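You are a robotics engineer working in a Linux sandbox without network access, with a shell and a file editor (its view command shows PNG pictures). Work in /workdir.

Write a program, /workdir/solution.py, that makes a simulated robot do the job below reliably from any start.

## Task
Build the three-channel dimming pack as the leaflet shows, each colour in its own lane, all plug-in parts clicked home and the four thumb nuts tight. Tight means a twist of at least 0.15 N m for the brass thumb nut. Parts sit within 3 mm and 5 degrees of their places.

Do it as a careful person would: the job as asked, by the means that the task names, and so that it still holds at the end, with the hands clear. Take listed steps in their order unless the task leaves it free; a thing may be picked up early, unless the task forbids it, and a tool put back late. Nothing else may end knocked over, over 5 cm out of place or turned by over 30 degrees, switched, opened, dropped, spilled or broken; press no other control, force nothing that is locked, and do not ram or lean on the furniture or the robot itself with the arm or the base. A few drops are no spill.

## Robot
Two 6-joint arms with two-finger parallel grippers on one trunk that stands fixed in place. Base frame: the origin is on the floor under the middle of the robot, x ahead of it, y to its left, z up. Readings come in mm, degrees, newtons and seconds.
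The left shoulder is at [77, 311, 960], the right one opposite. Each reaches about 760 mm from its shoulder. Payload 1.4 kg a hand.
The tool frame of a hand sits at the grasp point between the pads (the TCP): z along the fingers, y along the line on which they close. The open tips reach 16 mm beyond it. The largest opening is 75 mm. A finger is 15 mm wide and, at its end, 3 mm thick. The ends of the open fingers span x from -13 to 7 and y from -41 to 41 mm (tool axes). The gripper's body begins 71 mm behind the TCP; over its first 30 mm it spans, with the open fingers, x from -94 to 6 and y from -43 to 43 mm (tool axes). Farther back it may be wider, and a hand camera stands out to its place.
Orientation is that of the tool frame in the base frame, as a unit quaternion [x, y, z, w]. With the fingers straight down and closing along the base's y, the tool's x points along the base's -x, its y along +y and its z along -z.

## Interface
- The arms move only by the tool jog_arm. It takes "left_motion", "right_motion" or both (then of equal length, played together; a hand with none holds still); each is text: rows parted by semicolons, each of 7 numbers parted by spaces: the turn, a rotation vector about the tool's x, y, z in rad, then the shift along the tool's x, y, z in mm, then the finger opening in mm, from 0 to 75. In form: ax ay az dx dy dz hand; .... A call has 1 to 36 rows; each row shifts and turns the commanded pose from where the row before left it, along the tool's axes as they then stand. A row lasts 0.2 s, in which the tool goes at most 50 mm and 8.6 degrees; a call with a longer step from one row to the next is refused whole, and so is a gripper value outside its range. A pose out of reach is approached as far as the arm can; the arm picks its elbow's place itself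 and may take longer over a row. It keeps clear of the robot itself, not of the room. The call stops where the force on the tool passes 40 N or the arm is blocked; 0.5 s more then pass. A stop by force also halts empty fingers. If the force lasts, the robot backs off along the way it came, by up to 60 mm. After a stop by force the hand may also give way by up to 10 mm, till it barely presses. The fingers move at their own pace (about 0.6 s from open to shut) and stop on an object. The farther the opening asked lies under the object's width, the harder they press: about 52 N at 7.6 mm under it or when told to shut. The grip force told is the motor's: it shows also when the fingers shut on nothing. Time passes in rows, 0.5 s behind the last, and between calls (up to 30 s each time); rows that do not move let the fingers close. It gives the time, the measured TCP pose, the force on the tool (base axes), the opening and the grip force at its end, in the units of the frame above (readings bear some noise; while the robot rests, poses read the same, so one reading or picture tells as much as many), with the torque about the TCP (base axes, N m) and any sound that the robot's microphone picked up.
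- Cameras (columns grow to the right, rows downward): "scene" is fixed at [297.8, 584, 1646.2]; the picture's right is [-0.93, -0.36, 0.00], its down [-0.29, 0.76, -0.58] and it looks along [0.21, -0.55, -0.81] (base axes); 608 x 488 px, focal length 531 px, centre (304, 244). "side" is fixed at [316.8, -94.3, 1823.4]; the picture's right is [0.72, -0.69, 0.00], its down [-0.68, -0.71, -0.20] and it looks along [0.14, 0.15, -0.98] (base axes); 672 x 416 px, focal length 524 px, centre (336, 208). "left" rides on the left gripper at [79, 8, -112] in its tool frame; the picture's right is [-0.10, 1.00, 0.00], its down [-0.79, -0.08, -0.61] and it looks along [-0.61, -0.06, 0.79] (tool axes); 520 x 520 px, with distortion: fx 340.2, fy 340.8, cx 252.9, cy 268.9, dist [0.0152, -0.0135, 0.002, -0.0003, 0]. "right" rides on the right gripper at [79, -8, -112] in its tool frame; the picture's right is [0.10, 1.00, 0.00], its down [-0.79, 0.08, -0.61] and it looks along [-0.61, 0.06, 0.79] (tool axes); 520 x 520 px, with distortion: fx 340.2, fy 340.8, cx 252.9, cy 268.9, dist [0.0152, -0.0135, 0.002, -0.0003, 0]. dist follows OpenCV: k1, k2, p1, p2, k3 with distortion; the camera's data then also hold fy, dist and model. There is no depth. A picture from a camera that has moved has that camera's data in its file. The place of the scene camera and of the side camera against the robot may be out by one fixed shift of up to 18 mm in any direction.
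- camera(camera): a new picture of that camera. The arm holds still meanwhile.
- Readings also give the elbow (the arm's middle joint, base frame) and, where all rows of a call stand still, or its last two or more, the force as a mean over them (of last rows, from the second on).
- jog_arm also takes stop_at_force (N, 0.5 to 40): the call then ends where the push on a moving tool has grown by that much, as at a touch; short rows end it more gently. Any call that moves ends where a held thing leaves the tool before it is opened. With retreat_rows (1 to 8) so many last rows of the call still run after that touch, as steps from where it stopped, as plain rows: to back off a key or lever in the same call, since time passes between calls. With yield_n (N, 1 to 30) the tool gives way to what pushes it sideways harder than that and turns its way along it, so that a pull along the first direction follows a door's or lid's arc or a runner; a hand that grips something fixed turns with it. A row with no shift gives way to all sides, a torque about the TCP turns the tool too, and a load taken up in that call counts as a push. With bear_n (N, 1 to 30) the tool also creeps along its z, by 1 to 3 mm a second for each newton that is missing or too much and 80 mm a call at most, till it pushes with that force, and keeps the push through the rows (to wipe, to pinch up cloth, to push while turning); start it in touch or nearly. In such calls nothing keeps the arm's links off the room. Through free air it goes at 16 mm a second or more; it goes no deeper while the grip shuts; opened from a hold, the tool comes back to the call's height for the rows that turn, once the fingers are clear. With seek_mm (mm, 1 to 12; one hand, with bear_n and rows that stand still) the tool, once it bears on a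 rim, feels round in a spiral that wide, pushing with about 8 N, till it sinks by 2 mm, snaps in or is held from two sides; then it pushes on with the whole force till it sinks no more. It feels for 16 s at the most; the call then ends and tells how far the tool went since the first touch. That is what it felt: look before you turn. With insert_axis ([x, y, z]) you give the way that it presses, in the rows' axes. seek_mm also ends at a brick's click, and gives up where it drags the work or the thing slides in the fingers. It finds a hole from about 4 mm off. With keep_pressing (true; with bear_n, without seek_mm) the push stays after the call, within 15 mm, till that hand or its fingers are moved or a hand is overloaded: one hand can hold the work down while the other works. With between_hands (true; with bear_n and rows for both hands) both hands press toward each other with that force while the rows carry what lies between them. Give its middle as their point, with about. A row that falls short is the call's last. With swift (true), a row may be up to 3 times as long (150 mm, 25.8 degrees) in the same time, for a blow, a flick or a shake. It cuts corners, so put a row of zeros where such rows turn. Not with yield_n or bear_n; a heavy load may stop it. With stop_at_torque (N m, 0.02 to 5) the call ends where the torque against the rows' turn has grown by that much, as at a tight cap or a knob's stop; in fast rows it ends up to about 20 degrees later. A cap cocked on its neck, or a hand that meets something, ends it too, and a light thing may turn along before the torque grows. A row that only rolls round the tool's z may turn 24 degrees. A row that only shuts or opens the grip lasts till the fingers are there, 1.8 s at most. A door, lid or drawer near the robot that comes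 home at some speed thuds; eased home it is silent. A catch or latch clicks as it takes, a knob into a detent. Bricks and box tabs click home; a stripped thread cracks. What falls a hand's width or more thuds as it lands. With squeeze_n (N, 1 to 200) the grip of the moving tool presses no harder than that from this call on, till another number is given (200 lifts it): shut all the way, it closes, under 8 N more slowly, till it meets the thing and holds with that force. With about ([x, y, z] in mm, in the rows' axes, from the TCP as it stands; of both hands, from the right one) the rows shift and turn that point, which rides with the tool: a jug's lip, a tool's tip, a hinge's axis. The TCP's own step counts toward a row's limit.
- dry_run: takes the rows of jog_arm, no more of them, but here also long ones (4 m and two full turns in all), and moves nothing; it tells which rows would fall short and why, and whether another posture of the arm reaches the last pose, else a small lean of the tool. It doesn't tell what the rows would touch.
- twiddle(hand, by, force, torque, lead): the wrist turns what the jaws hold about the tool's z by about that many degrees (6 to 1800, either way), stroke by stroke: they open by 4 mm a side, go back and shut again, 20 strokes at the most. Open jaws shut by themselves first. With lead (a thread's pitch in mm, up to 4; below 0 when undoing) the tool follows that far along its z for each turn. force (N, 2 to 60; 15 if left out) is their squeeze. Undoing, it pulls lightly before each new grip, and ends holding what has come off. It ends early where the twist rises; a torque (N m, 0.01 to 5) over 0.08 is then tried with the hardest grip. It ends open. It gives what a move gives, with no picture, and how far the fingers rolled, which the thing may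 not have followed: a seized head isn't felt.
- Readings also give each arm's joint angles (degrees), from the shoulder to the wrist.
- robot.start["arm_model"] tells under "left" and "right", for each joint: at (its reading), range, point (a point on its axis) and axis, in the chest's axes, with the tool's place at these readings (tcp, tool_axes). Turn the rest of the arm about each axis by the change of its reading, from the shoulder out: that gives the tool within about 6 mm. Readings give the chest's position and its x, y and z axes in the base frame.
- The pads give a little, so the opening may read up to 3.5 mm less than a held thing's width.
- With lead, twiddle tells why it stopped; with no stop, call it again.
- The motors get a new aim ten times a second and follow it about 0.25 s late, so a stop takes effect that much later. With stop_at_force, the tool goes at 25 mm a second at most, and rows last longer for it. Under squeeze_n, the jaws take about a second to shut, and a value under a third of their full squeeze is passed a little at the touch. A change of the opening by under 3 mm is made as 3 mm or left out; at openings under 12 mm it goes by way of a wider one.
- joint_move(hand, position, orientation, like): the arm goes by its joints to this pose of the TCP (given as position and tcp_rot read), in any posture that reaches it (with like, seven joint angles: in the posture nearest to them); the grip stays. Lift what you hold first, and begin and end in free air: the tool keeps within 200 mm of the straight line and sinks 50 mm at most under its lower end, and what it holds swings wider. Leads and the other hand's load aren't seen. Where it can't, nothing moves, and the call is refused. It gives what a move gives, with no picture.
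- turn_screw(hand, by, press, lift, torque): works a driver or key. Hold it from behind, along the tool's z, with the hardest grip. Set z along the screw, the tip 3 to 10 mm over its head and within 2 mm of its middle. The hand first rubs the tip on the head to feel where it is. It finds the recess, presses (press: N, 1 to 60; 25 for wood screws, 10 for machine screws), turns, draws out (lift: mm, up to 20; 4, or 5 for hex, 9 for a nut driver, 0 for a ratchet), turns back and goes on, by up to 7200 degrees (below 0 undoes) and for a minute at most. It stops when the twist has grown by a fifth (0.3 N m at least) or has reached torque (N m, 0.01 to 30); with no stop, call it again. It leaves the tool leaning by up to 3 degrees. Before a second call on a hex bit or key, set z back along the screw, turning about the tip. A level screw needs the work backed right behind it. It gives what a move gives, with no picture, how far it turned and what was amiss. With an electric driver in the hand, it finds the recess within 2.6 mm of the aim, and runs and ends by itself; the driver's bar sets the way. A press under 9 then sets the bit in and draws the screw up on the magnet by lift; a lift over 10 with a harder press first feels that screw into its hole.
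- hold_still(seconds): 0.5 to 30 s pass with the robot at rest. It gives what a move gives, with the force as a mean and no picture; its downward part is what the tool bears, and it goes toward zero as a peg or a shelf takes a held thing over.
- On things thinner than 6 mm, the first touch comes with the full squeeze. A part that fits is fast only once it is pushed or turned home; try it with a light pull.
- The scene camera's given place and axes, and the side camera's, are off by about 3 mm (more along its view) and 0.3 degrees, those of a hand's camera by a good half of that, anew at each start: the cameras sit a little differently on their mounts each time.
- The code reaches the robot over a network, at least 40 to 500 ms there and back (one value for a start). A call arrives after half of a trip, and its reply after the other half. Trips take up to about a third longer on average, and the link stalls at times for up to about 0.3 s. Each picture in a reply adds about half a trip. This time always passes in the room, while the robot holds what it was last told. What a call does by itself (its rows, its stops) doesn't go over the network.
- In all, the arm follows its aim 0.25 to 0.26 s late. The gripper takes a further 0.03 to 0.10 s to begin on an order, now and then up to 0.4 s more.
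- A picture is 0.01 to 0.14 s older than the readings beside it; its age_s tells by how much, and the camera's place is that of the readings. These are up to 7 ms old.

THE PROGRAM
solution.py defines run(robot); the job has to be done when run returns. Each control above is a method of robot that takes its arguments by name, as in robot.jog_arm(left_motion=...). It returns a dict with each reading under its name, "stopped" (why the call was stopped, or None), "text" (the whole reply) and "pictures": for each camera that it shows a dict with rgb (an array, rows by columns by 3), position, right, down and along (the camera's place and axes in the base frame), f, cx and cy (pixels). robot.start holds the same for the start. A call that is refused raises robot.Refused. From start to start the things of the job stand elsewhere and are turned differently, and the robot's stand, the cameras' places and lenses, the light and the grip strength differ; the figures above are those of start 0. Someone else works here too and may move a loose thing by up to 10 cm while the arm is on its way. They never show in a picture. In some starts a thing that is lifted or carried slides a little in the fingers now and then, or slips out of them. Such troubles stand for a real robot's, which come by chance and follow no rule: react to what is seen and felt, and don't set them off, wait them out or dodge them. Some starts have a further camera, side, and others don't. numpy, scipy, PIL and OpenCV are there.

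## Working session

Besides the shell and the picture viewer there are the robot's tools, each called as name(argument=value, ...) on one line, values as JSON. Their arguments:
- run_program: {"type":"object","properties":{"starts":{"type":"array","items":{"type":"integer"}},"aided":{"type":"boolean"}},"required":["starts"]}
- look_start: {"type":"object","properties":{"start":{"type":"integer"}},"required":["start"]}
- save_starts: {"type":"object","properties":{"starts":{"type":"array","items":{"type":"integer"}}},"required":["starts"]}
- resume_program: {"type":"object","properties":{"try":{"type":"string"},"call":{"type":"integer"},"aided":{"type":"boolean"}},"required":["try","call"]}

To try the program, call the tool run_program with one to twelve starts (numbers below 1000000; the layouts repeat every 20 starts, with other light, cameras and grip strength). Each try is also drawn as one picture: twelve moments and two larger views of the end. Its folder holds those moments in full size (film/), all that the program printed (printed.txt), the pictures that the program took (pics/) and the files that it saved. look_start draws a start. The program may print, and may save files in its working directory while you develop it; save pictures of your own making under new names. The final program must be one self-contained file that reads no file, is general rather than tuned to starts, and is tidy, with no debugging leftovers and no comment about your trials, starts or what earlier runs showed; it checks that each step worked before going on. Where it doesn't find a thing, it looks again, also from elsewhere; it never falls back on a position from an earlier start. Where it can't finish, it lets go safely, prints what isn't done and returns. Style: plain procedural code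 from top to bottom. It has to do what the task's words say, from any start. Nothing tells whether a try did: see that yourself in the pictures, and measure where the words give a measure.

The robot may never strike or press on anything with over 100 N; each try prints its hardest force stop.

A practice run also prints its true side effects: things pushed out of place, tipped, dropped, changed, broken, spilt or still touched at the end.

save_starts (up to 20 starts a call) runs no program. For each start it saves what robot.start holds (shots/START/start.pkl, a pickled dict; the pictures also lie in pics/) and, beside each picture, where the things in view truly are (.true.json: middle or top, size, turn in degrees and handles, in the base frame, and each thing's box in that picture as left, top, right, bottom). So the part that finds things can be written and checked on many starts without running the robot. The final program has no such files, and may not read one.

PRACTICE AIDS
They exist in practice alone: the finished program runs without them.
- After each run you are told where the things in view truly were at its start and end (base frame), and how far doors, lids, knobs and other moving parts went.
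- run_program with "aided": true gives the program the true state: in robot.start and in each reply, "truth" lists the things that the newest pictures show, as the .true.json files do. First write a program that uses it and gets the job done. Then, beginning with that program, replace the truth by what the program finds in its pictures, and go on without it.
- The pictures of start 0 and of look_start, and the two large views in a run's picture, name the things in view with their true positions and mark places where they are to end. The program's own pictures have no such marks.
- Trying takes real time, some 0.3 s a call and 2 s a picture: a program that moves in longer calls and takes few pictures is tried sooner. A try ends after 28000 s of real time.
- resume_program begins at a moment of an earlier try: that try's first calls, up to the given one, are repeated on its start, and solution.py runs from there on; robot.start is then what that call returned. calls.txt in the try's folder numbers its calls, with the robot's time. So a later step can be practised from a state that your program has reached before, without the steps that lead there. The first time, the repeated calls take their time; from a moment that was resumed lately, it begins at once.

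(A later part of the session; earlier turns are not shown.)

```bash
cd /workdir; ls; wc -l src/*; ls dev; cat src/10_head* src/20_arm*
```

```text
dev
pics
runs
shots
solution.py
src
start0
tmp
   95 src/10_head.py
  109 src/20_arm.py
  101 src/30_motion.py
   58 src/40_shapes.py
   76 src/45_models.py
  135 src/50_vision.py
  150 src/55_room.py
  138 src/60_calib.py
  204 src/65_find.py
   94 src/68_stock.py
  153 src/70_grasp.py
  166 src/75_handle.py
   56 src/80_plug.py
   56 src/84_plate.py
   30 src/86_nuts.py
 1621 total
__pycache__
build.py
cal0.py
close.sh
draw.py
env.py
fing.py
geo1.py
geo2.py
hooks.py
kin.py
lib0.py
lst.py
mont.py
plot.py
sfm.py
sheet.py
show.py
sub.py
t1.py
t10.py
t11.py
t12.py
t13.py
t14.py
t15.py
t16.py
t17.py
t18.py
t19.py
t2.py
t20.py
t21.py
t22.py
t23.py
t24.py
t25.py
t26.py
t3.py
t4.py
t5.py
t6.py
t7.py
t8.py
t9.py
tcase.py
tclose.py
tfind.py
tmat.py
tparts.py
tplan.py
tplate.py
tune.py
vis0.py
x1.py
x2.py
x3.py
x4.py
"""Builds the three-channel dimming pack.

The hand cameras do the measuring. Sightings of the fixed case calibrate each arm, shape models fitted to the
pictures give the pose of every part, and a small search finds grasps (with regrasps on the mat where a part lies
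the wrong way). Lengths are in mm and angles in radians; poses are 4 x 4 matrices in the base frame.
"""
import itertools
import math

import cv2
import numpy as np
from scipy.optimize import least_squares
from scipy.spatial import ConvexHull
from scipy.spatial.transform import Rotation

DEG = math.pi / 180
UP = np.array([0., 0., 1.])
DOWN = np.diag([-1., 1., -1.])
HANDS = ('left', 'right')

state = {}


class Trouble(Exception):
    """A step did not go as planned."""


# ---------------------------------------------------------------------------------------------------- geometry

def about(axis, angle):
    """Rotation about a coordinate axis (0, 1 or 2); the angle may be an array."""
    i, j = (axis + 1) % 3, (axis + 2) % 3
    turn = np.zeros(np.shape(angle) + (3, 3))
    turn[..., axis, axis] = 1
    turn[..., i, i] = turn[..., j, j] = np.cos(angle)
    turn[..., j, i] = np.sin(angle)
    turn[..., i, j] = -np.sin(angle)
    return turn


def rotation(vector):
    return Rotation.from_rotvec(np.array(vector, float)).as_matrix()


def rotation_vector(turn):
    return Rotation.from_matrix(turn).as_rotvec()


def frame(position=(0, 0, 0), turn=np.eye(3)):
    position = np.asarray(position, float)
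    pose = np.zeros(np.broadcast_shapes(position.shape[:-1], turn.shape[:-2]) + (4, 4))
    pose[..., :3, :3], pose[..., :3, 3], pose[..., 3, 3] = turn, position, 1
    return pose


def inverse(pose):
    back = np.swapaxes(pose[..., :3, :3], -1, -2)
    return frame(-(back @ pose[..., :3, 3:])[..., 0], back)


def carry(pose, points):
    """Points given in a frame, seen from outside it."""
    return np.asarray(points, float) @ np.swapaxes(pose[..., :3, :3], -1, -2) + pose[..., None, :3, 3]


def nudged(pose, step):
    """The pose shifted by step[:3] and turned about its own origin by step[3:], both in outer axes."""
    step = np.asarray(step, float)
    return frame(pose[..., :3, 3] + step[..., :3], rotation(step[..., 3:]) @ pose[..., :3, :3])


def step_between(start, end):
    """The step for which nudged(start, step) is end."""
    turn = rotation_vector(end[..., :3, :3] @ np.swapaxes(start[..., :3, :3], -1, -2))
    return np.concatenate([end[..., :3, 3] - start[..., :3, 3], turn], -1)


def raised(pose, height):
    return frame(pose[..., :3, 3] + np.multiply.outer(height, UP), pose[..., :3, :3])


def unit(vector):
    return vector / np.maximum(np.linalg.norm(vector, axis=-1, keepdims=True), 1e-9)


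def spread(shift, turn):
    """Covariance of a step, from its deviations in mm and degrees."""
    return np.diag(np.r_[np.ones(3) * shift, np.ones(3) * turn * DEG] ** 2)


def tool_turn(yaw, tilt):
    """Fingers down, then leaned forward (camera low) by tilt and turned about the vertical by yaw."""
    return about(2, yaw) @ about(1, -tilt) @ DOWN


# ---------------------------------------------------------------------------------------------------- arm model

SHOULDER = {'left': np.array([60., 300., 960.]), 'right': np.array([60., -300., 960.])}
SHOULDER_OFFSET, UPPER_ARM, FOREARM, WRIST_LINK = 20., 264., np.array([245., 0., 60.]), 74.
WRIST_TO_TCP = np.array([44., 0., 166.3])
JOINT_LOW = np.array([-140, -87, -61, -177, -86, -117]) * DEG
JOINT_HIGH = np.array([140, 117, 84, -3, 86, 117]) * DEG
STIFFNESS = np.array([80., 80., 80., 10., 10., 10.]) * 1000
FRICTION = np.array([.28, .45, .3, .3, .3, .35]) * DEG
BACKLASH = .13 * DEG
LINK_WEIGHTS = np.array([12., 9., 4.5, 4., 7.])
BAR_CORNER = np.array([170., 440., 866.])
HAND_BALLS = np.array([[0, 24, 8, 8], [0, -24, 8, 8], [-44, 0, -83, 66], [81, 0, -119, 16], [-44, 0, -166, 67]], float)


def arm_chain(hand, joints):
    """Tool pose, a point on each joint axis, and the axes. At zero the upper arm stands and the fingers hang."""
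    swing = about(2, joints[..., 0])
    upper, fore, wrist = (swing @ about(1, joints[..., 1:k].sum(-1)) for k in (2, 3, 4))
    bent = wrist @ about(0, joints[..., 4])
    turn = bent @ about(2, joints[..., 5]) @ DOWN
    shoulder = SHOULDER[hand] + SHOULDER_OFFSET * swing[..., 0]
    elbow = shoulder + UPPER_ARM * upper[..., 2]
    knuckle = elbow + fore @ FOREARM
    centre = knuckle - WRIST_LINK * wrist[..., 2]
    points = np.stack([SHOULDER[hand] + 0 * shoulder, shoulder, elbow, knuckle, centre, centre], -2)
    axes = np.stack([swing[..., 2], swing[..., 1], swing[..., 1], swing[..., 1], wrist[..., 0], bent[..., 2]], -2)
    return frame(centre + turn @ WRIST_TO_TCP, turn), points, axes


def arm_pose(hand, joints):
    return arm_chain(hand, joints)[0]


def arm_joints(hand, pose, least_bend=1.):
    """Joints for a tool pose. A pose beyond reach is drawn in towards the shoulder, at its own height."""
    centre = pose[..., :3, 3] - pose[..., :3, :3] @ WRIST_TO_TCP - SHOULDER[hand]
    swing = np.arctan2(centre[..., 1], centre[..., 0])
    rest = about(2, -swing) @ pose[..., :3, :3] @ DOWN
    pitch = np.arctan2(rest[..., 0, 2], rest[..., 2, 2])
    out = np.hypot(centre[..., 0], centre[..., 1]) - SHOULDER_OFFSET + WRIST_LINK * np.sin(pitch)
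    up = centre[..., 2] + WRIST_LINK * np.cos(pitch)
    length, crook = np.linalg.norm(FOREARM), math.atan2(FOREARM[0], FOREARM[2])
    cosine = (out ** 2 + up ** 2 - UPPER_ARM ** 2 - length ** 2) / (2 * UPPER_ARM * length)
    bend = np.arccos(np.clip(cosine, -1, math.cos(least_bend * DEG)))
    along, across = UPPER_ARM + length * np.cos(bend), length * np.sin(bend)
    lean = np.arccos(np.clip(up / np.hypot(along, across), -1, 1)) - np.arctan2(across, along)
    return np.stack([swing, lean, bend - crook, pitch - lean - bend + crook, -np.arcsin(np.clip(rest[..., 1, 2], -1, 1)),
                     np.arctan2(rest[..., 1, 0], rest[..., 1, 1])], -1)


def arm_jacobian(hand, joints, point=None):
    """Step of a point on the tool (the TCP by default) for each radian of each joint."""
    pose, points, axes = arm_chain(hand, joints)
    point = pose[:3, 3] if point is None else point
    return np.vstack([np.cross(axes, point - points).T, axes.T])


def gravity_torques(hand, joints):
    pose, points, axes = arm_chain(hand, joints)
    gripper = carry(pose, [[-44, 0, -90]])
    masses = np.concatenate([(points[..., 1:4, :] + points[..., 2:5, :]) / 2, points[..., 5:, :], gripper], -2)
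    borne = (np.arange(5) >= np.arange(6)[:, None] - 1) * LINK_WEIGHTS
    levers = borne @ masses - borne.sum(1)[:, None] * points
    return (np.cross(levers, -UP) * axes).sum(-1) / 1000


def joint_errors(hand, joints, terms=None):
    """How far the joints truly lie from their readings: an offset and a sag under gravity."""
    terms = state[hand]['terms'] if terms is None else terms
    return terms[:6] + terms[6:12] * gravity_torques(hand, joints)


def camera_mount(hand, terms=None):
    terms = state[hand]['terms'] if terms is None else terms
    return nudged(state[hand]['mount'], terms[12:18])


def true_pose(hand, joints, terms=None):
    terms = state[hand]['terms'] if terms is None else terms
    return frame(terms[18:]) @ arm_pose(hand, joints + joint_errors(hand, joints, terms))


def readings_for(hand, pose):
    """The joint readings at which the tool truly has this pose."""
    joints = arm_joints(hand, frame(-state[hand]['terms'][18:]) @ pose, 18.)
    return np.clip(joints - joint_errors(hand, joints - joint_errors(hand, joints)), JOINT_LOW, JOINT_HIGH)


def body_room(hand, joints):
    """How far the hand stays from the bar that carries the arms, from its own shoulder and from its upper arm."""
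    pose, points, _ = arm_chain(hand, joints)
    balls, shoulder, upper = carry(pose, HAND_BALLS[:, :3]), points[..., 1:2, :], points[..., 2:3, :] - points[..., 1:2, :]
    beyond = np.stack([balls[..., 0], np.abs(balls[..., 1]), balls[..., 2]], -1) - BAR_CORNER
    bar = np.linalg.norm(np.maximum(beyond, 0), axis=-1) + np.minimum(beyond.max(-1), 0)
    base = np.linalg.norm(balls - SHOULDER[hand] + 40 * UP, axis=-1) - 92
    share = np.clip(((balls - shoulder) * upper).sum(-1, keepdims=True) / UPPER_ARM ** 2, 0, 1)
    arm = np.linalg.norm(balls - shoulder - share * upper, axis=-1) - 50
    return (np.minimum(np.minimum(bar, base), arm) - HAND_BALLS[:, 3]).min(-1)


def joint_slack(hand, pose):
    """The least room, in degrees, that any joint has left at a pose; negative where it can't be reached."""
    true = arm_joints(hand, frame(-state[hand]['terms'][18:]) @ pose)
    read = true - joint_errors(hand, true)
    slack = np.minimum(np.minimum(read - JOINT_LOW, JOINT_HIGH - read).min(-1), true[..., 2] - JOINT_LOW[2] - 3 * DEG)
    return np.minimum(slack / DEG, body_room(hand, read) / 3)
```

```bash
cd /workdir; cat src/30_motion* src/40_shapes* src/45_models*
```

```text
# ---------------------------------------------------------------------------------------------------- moving

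def reading(hand, name):
    return state['reply'][f'{hand}_{name}']


def read_pose(hand):
    return frame(reading(hand, 'position'), Rotation.from_quat(reading(hand, 'tcp_rot')).as_matrix())


def read_joints(hand):
    """The joints as read, but for the first: it bears no weight, so its link trails the motor by the backlash."""
    return np.r_[state[hand]['swing'], arm_joints(hand, read_pose(hand))[1:]]


def take_reply(reply):
    state['reply'] = reply
    state['sounds'] += reply['text'].partition('heard:')[2]
    for hand in HANDS:
        motor = arm_joints(hand, read_pose(hand))[0]
        state[hand]['swing'] = np.clip(state[hand].get('swing', motor), motor - BACKLASH, motor + BACKLASH)


def tool_pose(hand):
    return true_pose(hand, read_joints(hand))


def play(hand, aims, gaps=None, **options):
    """Commands one joint aim a row. Tells whether the rows ran through."""
    arm = state[hand]
    gaps = [arm['gap']] * len(aims) if gaps is None else gaps
    poses = arm_pose(hand, np.vstack([arm['aim'], np.clip(aims, JOINT_LOW, JOINT_HIGH)]))
    steps = inverse(poses[:-1]) @ poses[1:]
    rows = [' '.join(f'{value:.5f}' for value in (*rotation_vector(step[:3, :3]), *step[:3, 3], gap))
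            for step, gap in zip(steps, gaps)]
    for first in range(0, len(rows), 36):
        take_reply(state['robot'].jog_arm(**{hand + '_motion': '; '.join(rows[first:first + 36])}, **options))
        if state['reply']['stopped']:
            arm.update(aim=np.clip(read_joints(hand), JOINT_LOW, JOINT_HIGH), gap=gaps[first], anchored=False)
            return False
    arm.update(aim=arm_joints(hand, poses[-1]), gap=gaps[-1])
    return True


def paced(hand, corners, pace=1.):
    """Rows through joint aims, eased in and out, at a share of the top speed."""
    corners = np.clip(corners, JOINT_LOW, JOINT_HIGH)
    fine = np.vstack([np.linspace(a, b, 12, endpoint=False) for a, b in zip(corners, corners[1:])] + [corners[-1]])
    poses = arm_pose(hand, fine)
    steps = step_between(poses[:-1], poses[1:])
    effort = np.maximum(np.linalg.norm(steps[:, :3], axis=1) / 46, np.linalg.norm(steps[:, 3:], axis=1) / (8 * DEG))
    clock = np.r_[0, np.cumsum(effort / pace + 1e-9)]
    speeds = np.ones(math.ceil(clock[-1] + 1))
    speeds[[0, -1]] = .5
    marks = np.cumsum(speeds) / speeds.sum() * clock[-1]
    return np.column_stack([np.interp(marks, clock, column) for column in fine.T])


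def straight(hand, start, end):
    """Joint readings along a straight line of the tool."""
    step = step_between(start, end)
    count = math.ceil(max(np.linalg.norm(step[:3]) / 12, np.linalg.norm(step[3:]) / (4 * DEG), 1))
    return readings_for(hand, nudged(start, np.linspace(0, 1, count + 1)[1:, None] * step))


def follow(hand, corners, pace=1., gap=None):
    """Takes the arm through joint readings, aiming past them by its droop and friction."""
    arm = state[hand]
    corners = np.vstack([read_joints(hand), corners])
    drag, aims = arm['aim'] - corners[0] - arm['droop'], [arm['aim']]
    for before, after in zip(corners, corners[1:]):
        share = np.minimum(np.abs(after - before) / (.15 * DEG), 1)
        drag = (1 - share) * np.clip(drag, -FRICTION, FRICTION) + share * FRICTION * np.sign(after - before)
        aims.append(after + arm['droop'] + drag)
    rows = paced(hand, aims, pace)
    if not play(hand, rows, None if gap is None else [gap] * len(rows)):
        raise Trouble(f'the {hand} arm was stopped: {state["reply"]["stopped"]}')
    miss = corners[-1] - read_joints(hand)
    if np.abs(miss).max() > 8 * DEG:
        arm.update(aim=np.clip(read_joints(hand), JOINT_LOW, JOINT_HIGH), anchored=False)
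        raise Trouble(f'the {hand} arm fell short of its goal')
    arm['droop'] = np.clip(arm['droop'] + .4 * np.clip(miss, -DEG, DEG), -2 * DEG, 2 * DEG)


def anchor(hand):
    """Makes the commanded pose known, in free air."""
    joints = np.clip(read_joints(hand) + state[hand]['droop'], JOINT_LOW + 2 * DEG, JOINT_HIGH - 2 * DEG)
    pose = arm_pose(hand, joints)
    side = 1 if hand == 'left' else -1
    like = np.insert(joints / DEG * [-side, 1, 1, 1, side, side] + [0, 0, 90, 90, 90, 0], 2, 0)
    take_reply(state['robot'].joint_move(hand=hand, position=pose[:3, 3].tolist(), like=like.tolist(),
                                         orientation=Rotation.from_matrix(pose[:3, :3]).as_quat().tolist()))
    state[hand].update(aim=joints, anchored=True)


def set_gap(hand, gap, **options):
    """Moves the fingers and gives the opening that they reach."""
    play(hand, [state[hand]['aim']], [float(np.clip(gap, 0, 75))], **options)
    return reading(hand, 'finger_gap')


# ---------------------------------------------------------------------------------------------------- shapes

def rectangle(length, width, z, x=0., y=0.):
    """Corners of a level rectangle that is length long in x and width wide in y."""
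    return np.array([[x + i * length / 2, y + j * width / 2, z] for i, j in ((1, 1), (-1, 1), (-1, -1), (1, -1))])


def circle(radius, z, x=0., y=0., count=20):
    angles = np.arange(count) * 2 * math.pi / count
    return np.column_stack([x + radius * np.cos(angles), y + radius * np.sin(angles), np.full(count, float(z))])


def block(length, width, bottom, top, x=0., y=0.):
    return np.vstack([rectangle(length, width, bottom, x, y), rectangle(length, width, top, x, y)])


def drum(radius, bottom, top, x=0., y=0., count=20):
    return np.vstack([circle(radius, bottom, x, y, count), circle(radius, top, x, y, count)])


def loop(points):
    return np.vstack([points, points[:1]])


def make_shape(solids, lines=(), screens=(), spacing=3.):
    """A model from convex solids (whose edges show), drawn lines, and convex screens (which only hide things)."""
    planes, first, edges = [], [], []
    for index, points in enumerate([*solids, *screens]):
        hull = ConvexHull(points)
        first.append(len(planes))
        planes.extend(np.unique(hull.equations.round(4), axis=0))
        for face, others in enumerate(hull.neighbors if index < len(solids) else []):
            for other in others[others > face]:
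                normals = hull.equations[[face, other], :3]
                ends = points[np.intersect1d(hull.simplices[face], hull.simplices[other])]
                if normals[0] @ normals[1] < .9995:
                    edges.append((*ends, normals if normals[0] @ normals[1] > .75 else np.zeros((2, 3))))
    edges += [(a, b, np.zeros((2, 3))) for line in lines for a, b in zip(line, line[1:])]
    samples = []
    for a, b, normals in edges:
        count = max(1, round(np.linalg.norm(b - a) / spacing))
        samples += [(a + (b - a) * (k + .5) / count, unit(b - a), normals) for k in range(count)]
    at, along, sides = (np.array(column) for column in zip(*samples))
    return dict(solids=[*solids, *screens], corners=np.vstack([*solids, *screens]), planes=np.array(planes),
                first=first, at=at, along=along, sides=sides)


def blocks_sight(shape, pose, eye, points, swell):
    """Which of the points the shape, swollen by so many mm, hides from the eye."""
    eye, points = (eye - pose[:3, 3]) @ pose[:3, :3], (points - pose[:3, 3]) @ pose[:3, :3]
    normals = shape['planes'][:, :3]
    rates = (points - eye) @ normals.T + 1e-9
    shares = (swell - shape['planes'][:, 3] - normals @ eye) / rates
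    enter = np.maximum.reduceat(np.where(rates < 0, shares, 0), shape['first'], 1)
    leave = np.minimum.reduceat(np.where(rates > 0, shares, 1), shape['first'], 1)
    return (np.maximum(enter, 0) < np.minimum(leave, 1)).any(1)


# ---------------------------------------------------------------------------------------------------- the kit

LANES = (62., 0., -62.)
STUDS = [(x, y) for x in (53., -53.) for y in (103., -103.)]
SOCKETS = {'outlet': (37., 28., 34.), 'fuse': (1., 12., 24.), 'dimmer': (-35., 30., 36.)}
BOARD_Z, RIM, STUD_TOP, POST, CASE_FOOT, MAT_DROP, TABLE_DROP = 761., 26.3, 36.3, 6.8, 5., 9.5, 20.5


def case_shape():
    """The open case. Its origin is the middle of the board; x points away from the dimmers' side."""
    lines, screens = [], []
    for side in (-1, 1):
        screens += [block(2.7, 232, -CASE_FOOT, RIM, x=side * 64.65), block(132, 2.7, -CASE_FOOT, RIM, y=side * 114.65)]
        for inset, z in ((.1, RIM), (2.75, RIM), (4.3, 0), (.1, -CASE_FOOT)):
            lines += [np.array([[side * (66 - inset), y, z] for y in (-108, 108)]),
                      np.array([[x, side * (116 - inset), z] for x in (-58, 58)])]
    for (x, length, width), y in itertools.product(SOCKETS.values(), LANES):
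        lines += [loop(rectangle(length + 2 * out, width + 2 * out, z, x, y))
                  for out, z in ((.25, 0), (.25, 4.7), (1.75, 6.8), (3.4, 6.8), (3.4, 0))]
        for side in (-1, 1):
            screens += [np.vstack([block(3.1, width + 6.8, 0, 4.7, x + side * (length / 2 + 1.85), y),
                                   rectangle(1.6, width + 6.8, 6.8, x + side * (length / 2 + 2.6), y)]),
                        np.vstack([block(length + 6.8, 3.1, 0, 4.7, x, y + side * (width / 2 + 1.85)),
                                   rectangle(length + 6.8, 1.6, 6.8, x, y + side * (width / 2 + 2.6))])]
    screens += [drum(radius, 0, top, x, y, 6) for x, y in STUDS for radius, top in ((5.5, RIM), (3.3, STUD_TOP))]
    return make_shape([], lines, screens, 5.)


FINGER = np.array([[14.5, -5, 2.6], [12, -8, 2.8], [4, -15, 3.7], [-3, -23, 4.9], [-10, -32, 6.2], [-18, -43, 9],
                   [-29, -62, 13.6], [-38, -96, 17.3], [-71, -96, 25]])
FINGER_EDGE = 6.5


def finger_slices(gap):
    """Both fingers as convex slices; FINGER holds a height, how far the blade reaches back there, and its thickness."""
    return [np.array([[x, side * (gap / 2 + y), z] for z, back, thick in pair for x in (FINGER_EDGE, back)
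                      for y in (0, thick)]) for side in (-1, 1) for pair in zip(FINGER, FINGER[1:])]


def gripper_shape(gap):
    if ('gripper', gap) not in state:
        state['gripper', gap] = make_shape([block(104, 104, -130, -69, x=-44)], screens=finger_slices(gap), spacing=99)
    return state['gripper', gap]


def plate_shape():
    """The face plate. Its origin is the middle of its top."""
    solids, lines = [block(132, 232, -3, 0)], [loop(circle(3.7, 0, x, y, 12)) for x, y in STUDS]
    for y in LANES:
        lines += [loop(circle(radius, 0, -35, y, count)) for radius, count in ((20.2, 32), (16.65, 32), (4.3, 12))]
        lines += [loop(rectangle(30, 36, 0, 37, y))]
        solids += [np.vstack([drum(5, 0, POST - .8, 1, y), circle(4.2, POST, 1, y)])]
    return make_shape(solids, lines, [block(52, 6.2, 0, 28, 7, y) for y in (-31, 31)], 4.)


def kind(colours, size, solids, lines=(), marks=(), body=1, round_body=False):
    """A kind of part, centred on its body. Marks are spots that stand out on its top or bottom face."""
    return dict(colours=colours, size=np.array(size, float), shape=make_shape(solids, lines, spacing=2.),
                body=np.vstack(solids[:body]), marks=np.array(marks, float).reshape(-1, 3), round=round_body)


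LANE_COLOURS = ('red', 'green', 'blue')
COLOURS = (*LANE_COLOURS, 'yellow', 'white')
CASE, PLATE, PLATE_SEAT = case_shape(), plate_shape(), frame([0, 0, RIM + 3])
KINDS = {
    'outlet': kind(['white'], (28, 34, 32), [block(27.8, 33.8, -16, 16)],
                   [loop(rectangle(8.9, 2.3, 16, 0, y)) for y in (-6.3, 6.3)], [(0, -6.3, 16), (0, 6.3, 16)]),
    'fuse': kind(['yellow'], (12, 24, 22), [block(11.6, 23.7, -10.85, 10.85)],
                 [loop(rectangle(4.2, 2.4, 11.1, 0, y)) for y in (-7, 7)], [(0, -7, 11.2), (0, 7, 11.2)]),
    'dimmer': kind(LANE_COLOURS, (30, 36, 24), [block(29.5, 35.5, -11.8, 11.8), drum(3, 11.8, 33.5)], marks=[(0, 0, 14)]),
    'nut': kind(['yellow'], (24, 24, 9), [drum(11.9, -4.5, 4.5, count=28), drum(7.1, -8.5, -4.5)],
                [loop(circle(3.9, z, count=12)) for z in (-8.5, 4.5)], [(0, 0, 4.5), (0, 0, -8.5)], 2, True),
    'lens': kind(LANE_COLOURS, (17, 17, 8), [np.vstack([circle(8.3, -4)] + [
        circle(8.3 * math.cos(angle), 4 + 5.6 * math.sin(angle)) for angle in np.arange(0, 90, 20) * DEG])], round_body=True),
    'knob': kind(LANE_COLOURS, (26, 26, 18), [drum(13, -9, 9, count=28)], marks=[(0, 0, -9)], round_body=True),
}
```

```bash
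cd /workdir; cat src/50_vision* src/55_room* src/60_calib*
```

```text
# ---------------------------------------------------------------------------------------------------- pictures

VIEW_SHIFT = 1.6


def picture_pose(picture):
    turn = Rotation.from_matrix(np.column_stack([picture['right'], picture['down'], picture['along']])).as_matrix()
    return frame(picture['position'], turn)


def make_view(picture, hand=None):
    smooth = cv2.GaussianBlur(picture['rgb'].astype(np.float32), (0, 0), .7)
    view = dict(image=smooth.round().astype(np.uint8),
                slopes=[cv2.Scharr(smooth, -1, *way).round().astype(np.int16) for way in ((1, 0), (0, 1))],
                focal=np.array([picture['f'], picture.get('fy', picture['f'])]), hand=hand, camera=picture_pose(picture),
                centre=np.array([picture['cx'], picture['cy']]), lens=np.array(picture.get('dist', [0.] * 5), float))
    if hand:
        view.update(joints=read_joints(hand), gap=reading(hand, 'finger_gap'))
        place_view(view)
    return view


def place_view(view):
    """Sets a hand camera's view where the present calibration puts it."""
    view['tool'] = true_pose(view['hand'], view['joints'])
    view['camera'] = view['tool'] @ camera_mount(view['hand'])


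def look(camera):
    reply = state['robot'].camera(camera=camera)
    state['sounds'] += reply['text'].partition('heard:')[2]
    return make_view(reply['pictures'][camera], camera if camera in HANDS else None)


def project(view, points):
    local = (points - view['camera'][:3, 3]) @ view['camera'][:3, :3]
    flat = local[..., :2] / np.maximum(local[..., 2:], 1)
    k1, k2, p1, p2, _ = view['lens']
    square = np.minimum((flat ** 2).sum(-1, keepdims=True), 2)
    bent = flat * (1 + k1 * square + k2 * square ** 2 + 2 * flat @ [[p2], [p1]]) + square * [p2, p1]
    return bent * view['focal'] + view['centre']


def rays(view, pixels):
    lens = np.array([[view['focal'][0], 0, view['centre'][0]], [0, view['focal'][1], view['centre'][1]], [0, 0, 1]])
    flat = cv2.undistortPoints(np.array(pixels, float).reshape(-1, 1, 2), lens, view['lens']).reshape(-1, 2)
    return unit(np.column_stack([flat, np.ones(len(flat))]) @ view['camera'][:3, :3].T)


def on_level(view, pixels, z):
    ways = rays(view, pixels)
    return view['camera'][:3, 3] + ways * (z - view['camera'][2, 3]) / np.minimum(ways[:, 2:], -.02)


def sample(image, pixels):
    """Picture values at an array of pixel positions."""
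    flat = np.asarray(pixels, np.float32).reshape(-1, pixels.shape[-2], 2)
    values = cv2.remap(image, flat, None, cv2.INTER_CUBIC, borderMode=cv2.BORDER_REPLICATE)
    return values.astype(np.float32).reshape(pixels.shape[:-1] + image.shape[2:])


def in_sight(view, points, blockers=(), swell=1.):
    """Which points lie in the picture, behind neither the hand nor one of the (shape, pose) blockers."""
    pixels = project(view, points)
    seen = ((pixels > 3) & (pixels < np.array(view['image'].shape[1::-1]) - 4)).all(-1)
    if view['hand']:
        blockers = [*blockers, (gripper_shape(round(view['gap'])), view['tool'])]
    for shape, pose in blockers:
        seen[seen] = ~blocks_sight(shape, pose, view['camera'][:3, 3], points[seen], swell)
    return seen


def edge_evidence(view, shape, pose, blockers, reach):
    """For each visible edge sample: how a step of the pose moves it, and the picture's edges near it."""
    eye, axes = view['camera'][:3, 3], view['camera'][:3, :3]
    facing = (shape['sides'] * (carry(inverse(pose), [eye]) - shape['at'])[:, None]).sum(-1)
    index = np.flatnonzero(facing[:, 0] * facing[:, 1] <= 0)
    at, along = carry(pose, shape['at'][index]), shape['along'][index] @ pose[:3, :3].T
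    seen = (np.abs((unit(at - eye) * along).sum(1)) < .96) & in_sight(view, at, blockers)
    seen[seen] = ~blocks_sight(shape, pose, eye, at[seen], -.12)
    if seen.sum() < 6:
        return None
    at, along, index = at[seen], along[seen], index[seen]
    pixels = project(view, at)
    tangent = unit(project(view, at + along) - pixels)
    normal = tangent[:, ::-1] * [1, -1]
    offsets = np.arange(-reach - .5, reach + .6, .5)
    probes = pixels[:, None] + normal[:, None] * offsets[:, None]
    slopes = np.stack([sample(slope, probes) for slope in view['slopes']], -1) / 32
    across, lengthwise = (np.linalg.norm((slopes * way[:, None, None]).sum(-1), axis=-1) for way in (normal, tangent))
    left, middle, right = across[:, :-2], across[:, 1:-1], across[:, 2:]
    strength = np.where((middle > left) & (middle >= right), np.maximum(middle - 1.5 * lengthwise[:, 1:-1], 0), 0)
    peaks = offsets[1:-1] + .25 * (left - right) / np.minimum(left - 2 * middle + right, -1e-6)
    best = np.argsort(-strength, 1)[:, :2 + int(reach / 3)]
    strength, peaks = np.take_along_axis(strength, best, 1), np.take_along_axis(np.clip(peaks, -99, 99), best, 1)
    local = (at - eye) @ axes
    pull = np.column_stack([normal, -(normal * local[:, :2]).sum(1) / local[:, 2]]) / local[:, 2:] @ axes.T
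    pull *= view['focal'][0]
    return np.hstack([pull, np.cross(at - pose[:3, 3], pull)]), peaks, strength ** 2 / (strength ** 2 + 25), index


def fit_edges(views, shape, pose, prior, blockers=(), reaches=(8, 3), tries=1, guess=None):
    """The pose, near the given one, at which the shape's edges fall on the pictures' edges.

    Gives a dict with the pose, the information that the pictures hold on it, the number of samples in sight and the
    share of them that match. Each of several views may be a little shifted; the dict holds these shifts, too.
    """
    start, pose, extra = pose, pose if guess is None else guess, 3 * len(views) * (len(views) > 1)
    firmness = np.diag(np.r_[np.zeros(6), np.full(extra, VIEW_SHIFT ** -2)])
    firmness[:6, :6] = np.linalg.inv(prior)
    for stage, reach in enumerate(reaches):
        found = [(k, edge_evidence(view, shape, pose, blockers, reach)) for k, view in enumerate(views)]
        found = [(k, *evidence) for k, evidence in found if evidence]
        if not found:
            return dict(pose=start, information=np.zeros((6, 6)), count=0, match=0., shifts=np.zeros((len(views), 3)))
        moves = np.vstack([np.hstack([move, np.kron(np.arange(extra // 3) == k, move[:, :3])]) for k, move, *_ in found])
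        peaks, weights = (np.vstack([entry[column] for entry in found]) for column in (2, 3))
        home = np.r_[step_between(pose, start), np.zeros(extra)]
        steps = np.zeros((tries if stage == 0 else 1, 6 + extra))
        steps[1:, :6] = np.random.default_rng(0).multivariate_normal(np.zeros(6), prior, len(steps) - 1)
        worth = min(1, 60 * len(found) / len(moves))
        for blur in np.geomspace(reach / (3 if len(steps) > 1 else 2), .6, 9):
            belief = weights * np.exp(-.5 * ((peaks - (steps @ moves.T)[..., None]) / blur) ** 2)
            total = belief.sum(-1) + 1e-9
            trust = total / (total + .15) * worth / max(blur / 2, .4) ** 2
            information = moves.T @ (trust[..., None] * moves)
            wanted = (trust * (belief * peaks).sum(-1) / total) @ moves + firmness @ home
            steps = np.linalg.solve(information + firmness, wanted[..., None])[..., 0]
        best = np.argmax(worth * np.log(total + .15).sum(1) - .5 * ((steps - home) @ firmness * (steps - home)).sum(1))
        pose = nudged(pose, steps[best, :6])
    return dict(pose=pose, information=information[best, :6, :6], count=len(moves),
                match=float(np.minimum(total[best] / .6, 1).mean()),
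                shifts=steps[best, 6:].reshape(-1, 3) if extra else np.zeros((1, 3)))


# ---------------------------------------------------------------------------------------------------- finding a way

MAP_CORNER, MAP_SIZE = np.array([0., -900.]), (1000, 1700)
HEADROOM = 62.
BAR = make_shape([block(260, 860, 815, 895, 30)], spacing=999)
TABLE = block(700, 1200, -99, -TABLE_DROP, 100)
MAT = block(310, 758, -TABLE_DROP, -MAT_DROP, -45.5, -8)
SURROUNDINGS = [block(900, 200, -99, 900, 0, -690), block(300, 300, -99, 40, 210, 585),
                *(block(100, 480, -99, 60 * k - 20, 145 + 20 * k, -10) for k in range(1, 7))]


def hand_points(gap):
    """Points on the outside of the gripper, its camera and the wrist, in the tool frame."""
    lengths = np.r_[0, np.cumsum(np.linalg.norm(np.diff(FINGER[:, :2], axis=0), axis=1))]
    back = np.column_stack([np.interp(np.arange(0, lengths[-1] - 15, 6), lengths, column) for column in FINGER.T])
    front = [(z, FINGER_EDGE, np.interp(-z, -FINGER[:, 0], FINGER[:, 2])) for z in np.arange(FINGER[0, 0], -70, -7)]
    fingers = [[x, side * (gap / 2 + y), z] for z, x, thick in [*back, *front] for side in (-1, 1) for y in (0, thick)]
    body = [[x, y, z] for x in (-98, 10) for y in np.linspace(-48, 48, 7) for z in (-68, -100)]
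    camera = [[x, y, z] for x, z in ((90, -100), (104, -118), (70, -114), (50, -116), (28, -116)) for y in (-20, -7, 7, 20)]
    return np.vstack([fingers, body, camera, circle(45, -170, -44, count=6), circle(45, -250, -44, count=6)])


def height_map(things, swell=2):
    """The top of everything over each mm of the floor plan, for (solids, pose) pairs on the station."""
    tops = np.full(MAP_SIZE, 600, np.float32)
    placed = [carry(pose, points) for solids, pose in things for points in solids]
    for points in sorted(placed, key=lambda points: points[:, 2].max()):
        outline = cv2.convexHull(np.round((points[:, :2] - MAP_CORNER)[:, ::-1] * 8).astype(np.int32))
        cv2.fillConvexPoly(tops, outline, float(points[:, 2].max()), shift=3)
    return cv2.dilate(tops, cv2.getStructuringElement(cv2.MORPH_ELLIPSE, (2 * swell + 1,) * 2))


def clearance(tops, poses, points):
    """How high the points of each pose stay over the map."""
    placed = carry(poses, points)
    cells = np.clip(np.rint(placed[..., :2] - MAP_CORNER).astype(int), 0, np.array(MAP_SIZE) - 1)
    return (placed[..., 2] - tops[cells[..., 0], cells[..., 1]]).min(-1)


def fixtures():
    """What stays where it is: table, mat, wall, cloth, leaflet and case."""
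    if 'case' not in state:
        return [([TABLE], frame([500, 0, BOARD_Z]))]
    return [([TABLE, MAT, *SURROUNDINGS], state['station']), ([block(132, 232, -9, 0), *CASE['solids']], state['case'])]


def obstacles(without=()):
    return fixtures() + [(part['shape']['solids'], part['pose']) for part in state['parts']
                         if not any(part is other for other in without)]


def moving_points(hand):
    """The gripper with what it holds."""
    points, held = hand_points(state[hand]['gap']), state[hand].get('held')
    return np.vstack([points, carry(held['grip'], held['shape']['corners'])]) if held else points


def overhead(pose, points):
    """The pose, lifted where needed so that the points pass over everything on the mat."""
    return raised(pose, max(0., BOARD_Z + HEADROOM - carry(pose, points)[:, 2].min()))


def travel(hand, goal, gap=None, pace=1.):
    """Takes the tool straight up, across and straight down to the goal."""
    if not state[hand]['anchored']:
        rise(hand)
    start, points = tool_pose(hand), moving_points(hand)
    tops = height_map(obstacles(), 8)
    for extra in (0, 25, 50, 90, 140):
        lift, drop = raised(overhead(start, points), extra), raised(overhead(goal, points), extra)
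        across = np.linspace(readings_for(hand, lift), readings_for(hand, drop), 24)
        if min(clearance(tops, true_pose(hand, across[2:-2]), points).min(), body_room(hand, across[2:-2]).min()) > 8:
            break
    follow(hand, np.vstack([straight(hand, start, lift), across, straight(hand, drop, goal)]), pace, gap)


def rise(hand):
    """Lifts the tool clear of the work, and makes its commanded pose known if a stop has lost it."""
    start = tool_pose(hand)
    follow(hand, straight(hand, start, overhead(raised(start, 10.), moving_points(hand))), .5)
    if not state[hand]['anchored']:
        anchor(hand)


def nudge(hand, step, pace=.5):
    """Shifts the commanded pose by a small step, taking up the first joint's backlash."""
    arm = state[hand]
    aim = arm_joints(hand, nudged(arm_pose(hand, arm['aim']), step))
    swing = aim[0] - arm['aim'][0]
    slack = arm['swing'] - arm_joints(hand, read_pose(hand))[0] + BACKLASH * np.sign(swing)
    aim[0] += slack * min(1, abs(swing) / (.04 * DEG)) ** 2
    if not play(hand, paced(hand, [arm['aim'], aim], pace)):
        raise Trouble(f'the {hand} arm was stopped: {state["reply"]["stopped"]}')


def settle(hand, goal, within):
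    """Creeps up on a goal close by, without leaning on whatever may be in the way."""
    spent = np.zeros(3)
    for _ in range(4):
        error = step_between(tool_pose(hand), goal)
        askew = np.linalg.norm(error[3:]) > .6 * DEG
        shift = np.clip(spent + .9 * error[:3], -4, 4) - spent
        if np.linalg.norm(shift) < .9 * within and not askew:
            break
        nudge(hand, np.r_[shift, .8 * askew * error[3:]])
        spent += shift


def park(hand):
    side = 1 if hand == 'left' else -1
    pose = frame(SHOULDER[hand] + [205, side * 115, 50], tool_turn(side * 20 * DEG, 0))
    if np.linalg.norm(tool_pose(hand)[:3, 3] - pose[:3, 3]) > 40:
        travel(hand, pose)


def take_turn(hand):
    """Clears the other arm away so that this one can work."""
    park(HANDS[1 - HANDS.index(hand)])


def bearing(hand, point):
    return math.atan2(point[1] - SHOULDER[hand][1], point[0] - SHOULDER[hand][0])


def viewpoint(hand, target, heading, slant, distance, row=125):
    """The reachable tool pose nearest to the wish that shows the target at a row in the picture's middle."""
    turns, slants, ranges = (grid.ravel() for grid in np.meshgrid(
        np.arange(-180, 180, 10) * DEG, np.arange(-10, 71, 5) * DEG, distance * np.array([1, 1.15, 1.35, 1.6])))
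    mount = camera_mount(hand)
    ray = mount[:3, :3] @ unit(np.array([0, (row - 269) / 340, 1]))
    poses = frame(target, tool_turn(heading + turns, slants - math.atan2(-ray[0], ray[2])))
    poses = poses @ frame(-mount[:3, 3] - ranges[:, None] * ray)
    cost = np.abs(turns) * (.3 + math.sin(abs(slant))) + np.abs(slants - slant) + np.log(ranges / distance)
    order = np.argsort(cost)
    order = order[~blocks_sight(BAR, np.eye(4), np.array(target, float), (poses[order] @ mount)[:, :3, 3], 15)]
    order = order[joint_slack(hand, poses[order]) > 5][:200]
    order = order[clearance(height_map(obstacles(), 10), poses[order], moving_points(hand)) > 20]
    order = order[carry(poses[order], moving_points(hand))[..., 2].min(-1) > BOARD_Z + 45]
    return (poses[order[0]], cost[order[0]]) if len(order) else (None, math.inf)


def look_at(hand, target, heading, slant, distance, gap=None):
    """A view of the target, or None if the arm can't get one."""
    pose = viewpoint(hand, target, heading, slant, distance)[0]
    if pose is None:
        return None
    travel(hand, pose, gap)
    return look(hand)


# ---------------------------------------------------------------------------------------------------- calibration

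USUAL_TERMS = np.r_[0, -.65, np.zeros(5), .05, .035, .4, .48, np.zeros(10)] * DEG
TERM_SPREAD = np.r_[np.array([.5, .4, .6, 2.5, 1.5, 3, .005, .015, .02, .08, .08, .005]) * DEG,
                    1.7, 1.2, 1.5, np.full(3, .2 * DEG), 10, 5, 4]
PLAY = np.array([.06, .05, .05, .1, .12, .13]) * DEG


def case_pose(numbers):
    return frame([*numbers[:2], BOARD_Z], about(2, numbers[2]))


def sighting_errors(numbers, hand, joints, seen):
    """Steps from the case to where an arm's sightings put it. The numbers hold both arms' terms and the case's place."""
    terms = numbers[21 * HANDS.index(hand):][:21]
    return step_between(case_pose(numbers[42:]), true_pose(hand, joints, terms) @ camera_mount(hand, terms) @ seen)


def recalibrate():
    """Fits both arms' errors, their cameras' mounts and the place of the case to all sightings."""
    spreads, start = np.r_[TERM_SPREAD, TERM_SPREAD, 100, 100, .3], np.r_[USUAL_TERMS, USUAL_TERMS, state['numbers'][42:]]
    sightings = {hand: [np.array(column) for column in zip(*state[hand]['sightings'])] for hand in HANDS}

    def misfit(scaled):
        errors = [scaled]
        for hand in HANDS:
            if sightings[hand]:
                joints, seen, weights = sightings[hand]
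                errors.append((weights @ sighting_errors(start + scaled * spreads, hand, joints, seen)[..., None]).ravel())
        return np.concatenate(errors)

    best = least_squares(misfit, (state['numbers'] - start) / spreads, loss='soft_l1', f_scale=2., max_nfev=10, ftol=1e-4)
    state['numbers'] = start + best.x * spreads
    state['doubt'] = np.linalg.inv(best.jac.T @ best.jac) * np.outer(spreads, spreads)
    state['left']['terms'], state['right']['terms'] = state['numbers'][:21], state['numbers'][21:42]
    state['case'] = state['station'] = case_pose(state['numbers'][42:])


def play_spread(view, point):
    """Covariance of the step by which the joints' play shifts what a view shows at a point."""
    jacobian = arm_jacobian(view['hand'], view['joints'], point)
    return (jacobian * PLAY ** 2) @ jacobian.T + spread(.25, .04)


def case_spread(view):
    """Covariance of the step by which the case may seem displaced in a view."""
    seen = inverse(view['camera']) @ state['case']
    nudges = np.eye(45) * 1e-5
    slope = np.array([sighting_errors(state['numbers'] + nudge, view['hand'], view['joints'], seen) for nudge in nudges]) / 1e-5
    return slope.T @ state['doubt'] @ slope + play_spread(view, state['case'][:3, 3])


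def note_sighting(view, fit):
    covariance = np.linalg.inv(fit['information'] + np.linalg.inv(spread(30, 10))) + play_spread(view, fit['pose'][:3, 3])
    sightings = state[view['hand']]['sightings']
    sightings.append((view['joints'], inverse(view['camera']) @ fit['pose'], np.linalg.inv(np.linalg.cholesky(covariance))))
    del sightings[20:-25]
    recalibrate()
    place_view(view)


def guess_case(view):
    """Poses that the case may have, judged by the largest green patches."""
    red, green, blue = np.moveaxis(view['image'] + 4., -1, 0)
    mask = cv2.morphologyEx(np.uint8((green > 1.2 * red) & (green > 1.1 * blue)), cv2.MORPH_CLOSE, np.ones((7, 7)))
    outlines = sorted(cv2.findContours(mask, cv2.RETR_EXTERNAL, cv2.CHAIN_APPROX_NONE)[0], key=cv2.contourArea)
    guesses = []
    for outline in outlines[:-4:-1]:
        corners = cv2.boxPoints(cv2.minAreaRect(on_level(view, outline[:, 0], BOARD_Z + RIM / 2)[:, :2].astype(np.float32)))
        short, long = sorted((corners[1] - corners[0], corners[2] - corners[1]), key=np.linalg.norm)
        if 150 < np.linalg.norm(long) < 300 and 60 < np.linalg.norm(short) < 190:
            guesses.append(frame([*corners.mean(0), BOARD_Z], about(2, math.atan(-long[0] / (long[1] + 1e-9)))))
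    return guesses


def sight_case(view, search=False):
    """Fits the case in a view and learns from it. Tells whether it was found."""
    if search:
        fits = [fit_edges([view], CASE, guess, spread((7, 7, 10), (3, 3, 2)), (), (20, 8, 3), 80) for guess in guess_case(view)]
    else:
        prior = 2 * case_spread(view)
        reach = float(np.clip(3 + 4 * np.sqrt(np.trace(prior[:3, :3])), 6, 30).round())
        fits = [fit_edges([view], CASE, state['case'], prior, (), (reach, 6, 3)[reach < 10:], 12 if reach < 10 else 60)]
    fit = max(fits, key=lambda fit: fit['match'], default=None)
    if fit is None or fit['count'] < 300 or fit['match'] < .55:
        return False
    note_sighting(view, fit)
    return True


def find_case():
    """A rough place of the case, from a fixed camera or else from a hand held over the table."""
    for camera in ('scene', 'side'):
        if camera in state['robot'].start['pictures']:
            for guess in guess_case(look(camera)):
                return guess
    for hand, x, y in itertools.product(HANDS, (500, 380, 620), (0, -150, 150)):
        take_turn(hand)
        view = look_at(hand, [x, y, BOARD_Z], 0., 20 * DEG, 380)
        for guess in guess_case(view) if view else []:
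            return guess
    raise Trouble('the case was not found')


def calibrate(hand):
    """Looks at the case from many postures."""
    take_turn(hand)
    greys = []
    for turn, slant, distance in ((0, 15, 340), (0, 20, 270), (-45, 25, 260), (-90, 10, 270), (-30, 50, 300), (0, 62, 360),
                                  (30, 50, 240), (90, 10, 270), (45, 25, 260), (0, 0, 230), (0, 35, 200)):
        middle = state['case'][:3, 3]
        view = look_at(hand, middle, bearing(hand, middle) + turn * DEG, slant * DEG, distance)
        if view and not (state[hand]['sightings'] and sight_case(view)):
            sight_case(view, search=True)
        if view:
            beside = carry(state['case'], np.linspace([-95, -110, -MAT_DROP], [-95, 110, -MAT_DROP], 20))
            greys.extend(sample(view['image'], project(view, beside))[in_sight(view, beside)])
    if len(state[hand]['sightings']) < 5:
        raise Trouble(f'the {hand} camera could not make out the case')
    state[hand]['grey'] = np.median(greys, 0)


def begin(robot):
    state.clear()
    state.update(robot=robot, reply=robot.start, sounds='', parts=[], numbers=np.r_[USUAL_TERMS, USUAL_TERMS, np.zeros(3)])
    for hand in HANDS:
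        mount = inverse(read_pose(hand)) @ picture_pose(robot.start['pictures'][hand])
        state[hand] = dict(terms=USUAL_TERMS, droop=np.zeros(6), gap=75., mount=mount, sightings=[])
    take_reply(robot.start)
    for hand in HANDS:
        anchor(hand)
        park(hand)
    state['case'] = state['station'] = find_case()
    state['numbers'][42:] = [*state['case'][:2, 3], rotation_vector(state['case'][:3, :3])[2]]
    for hand in HANDS:
        calibrate(hand)
```

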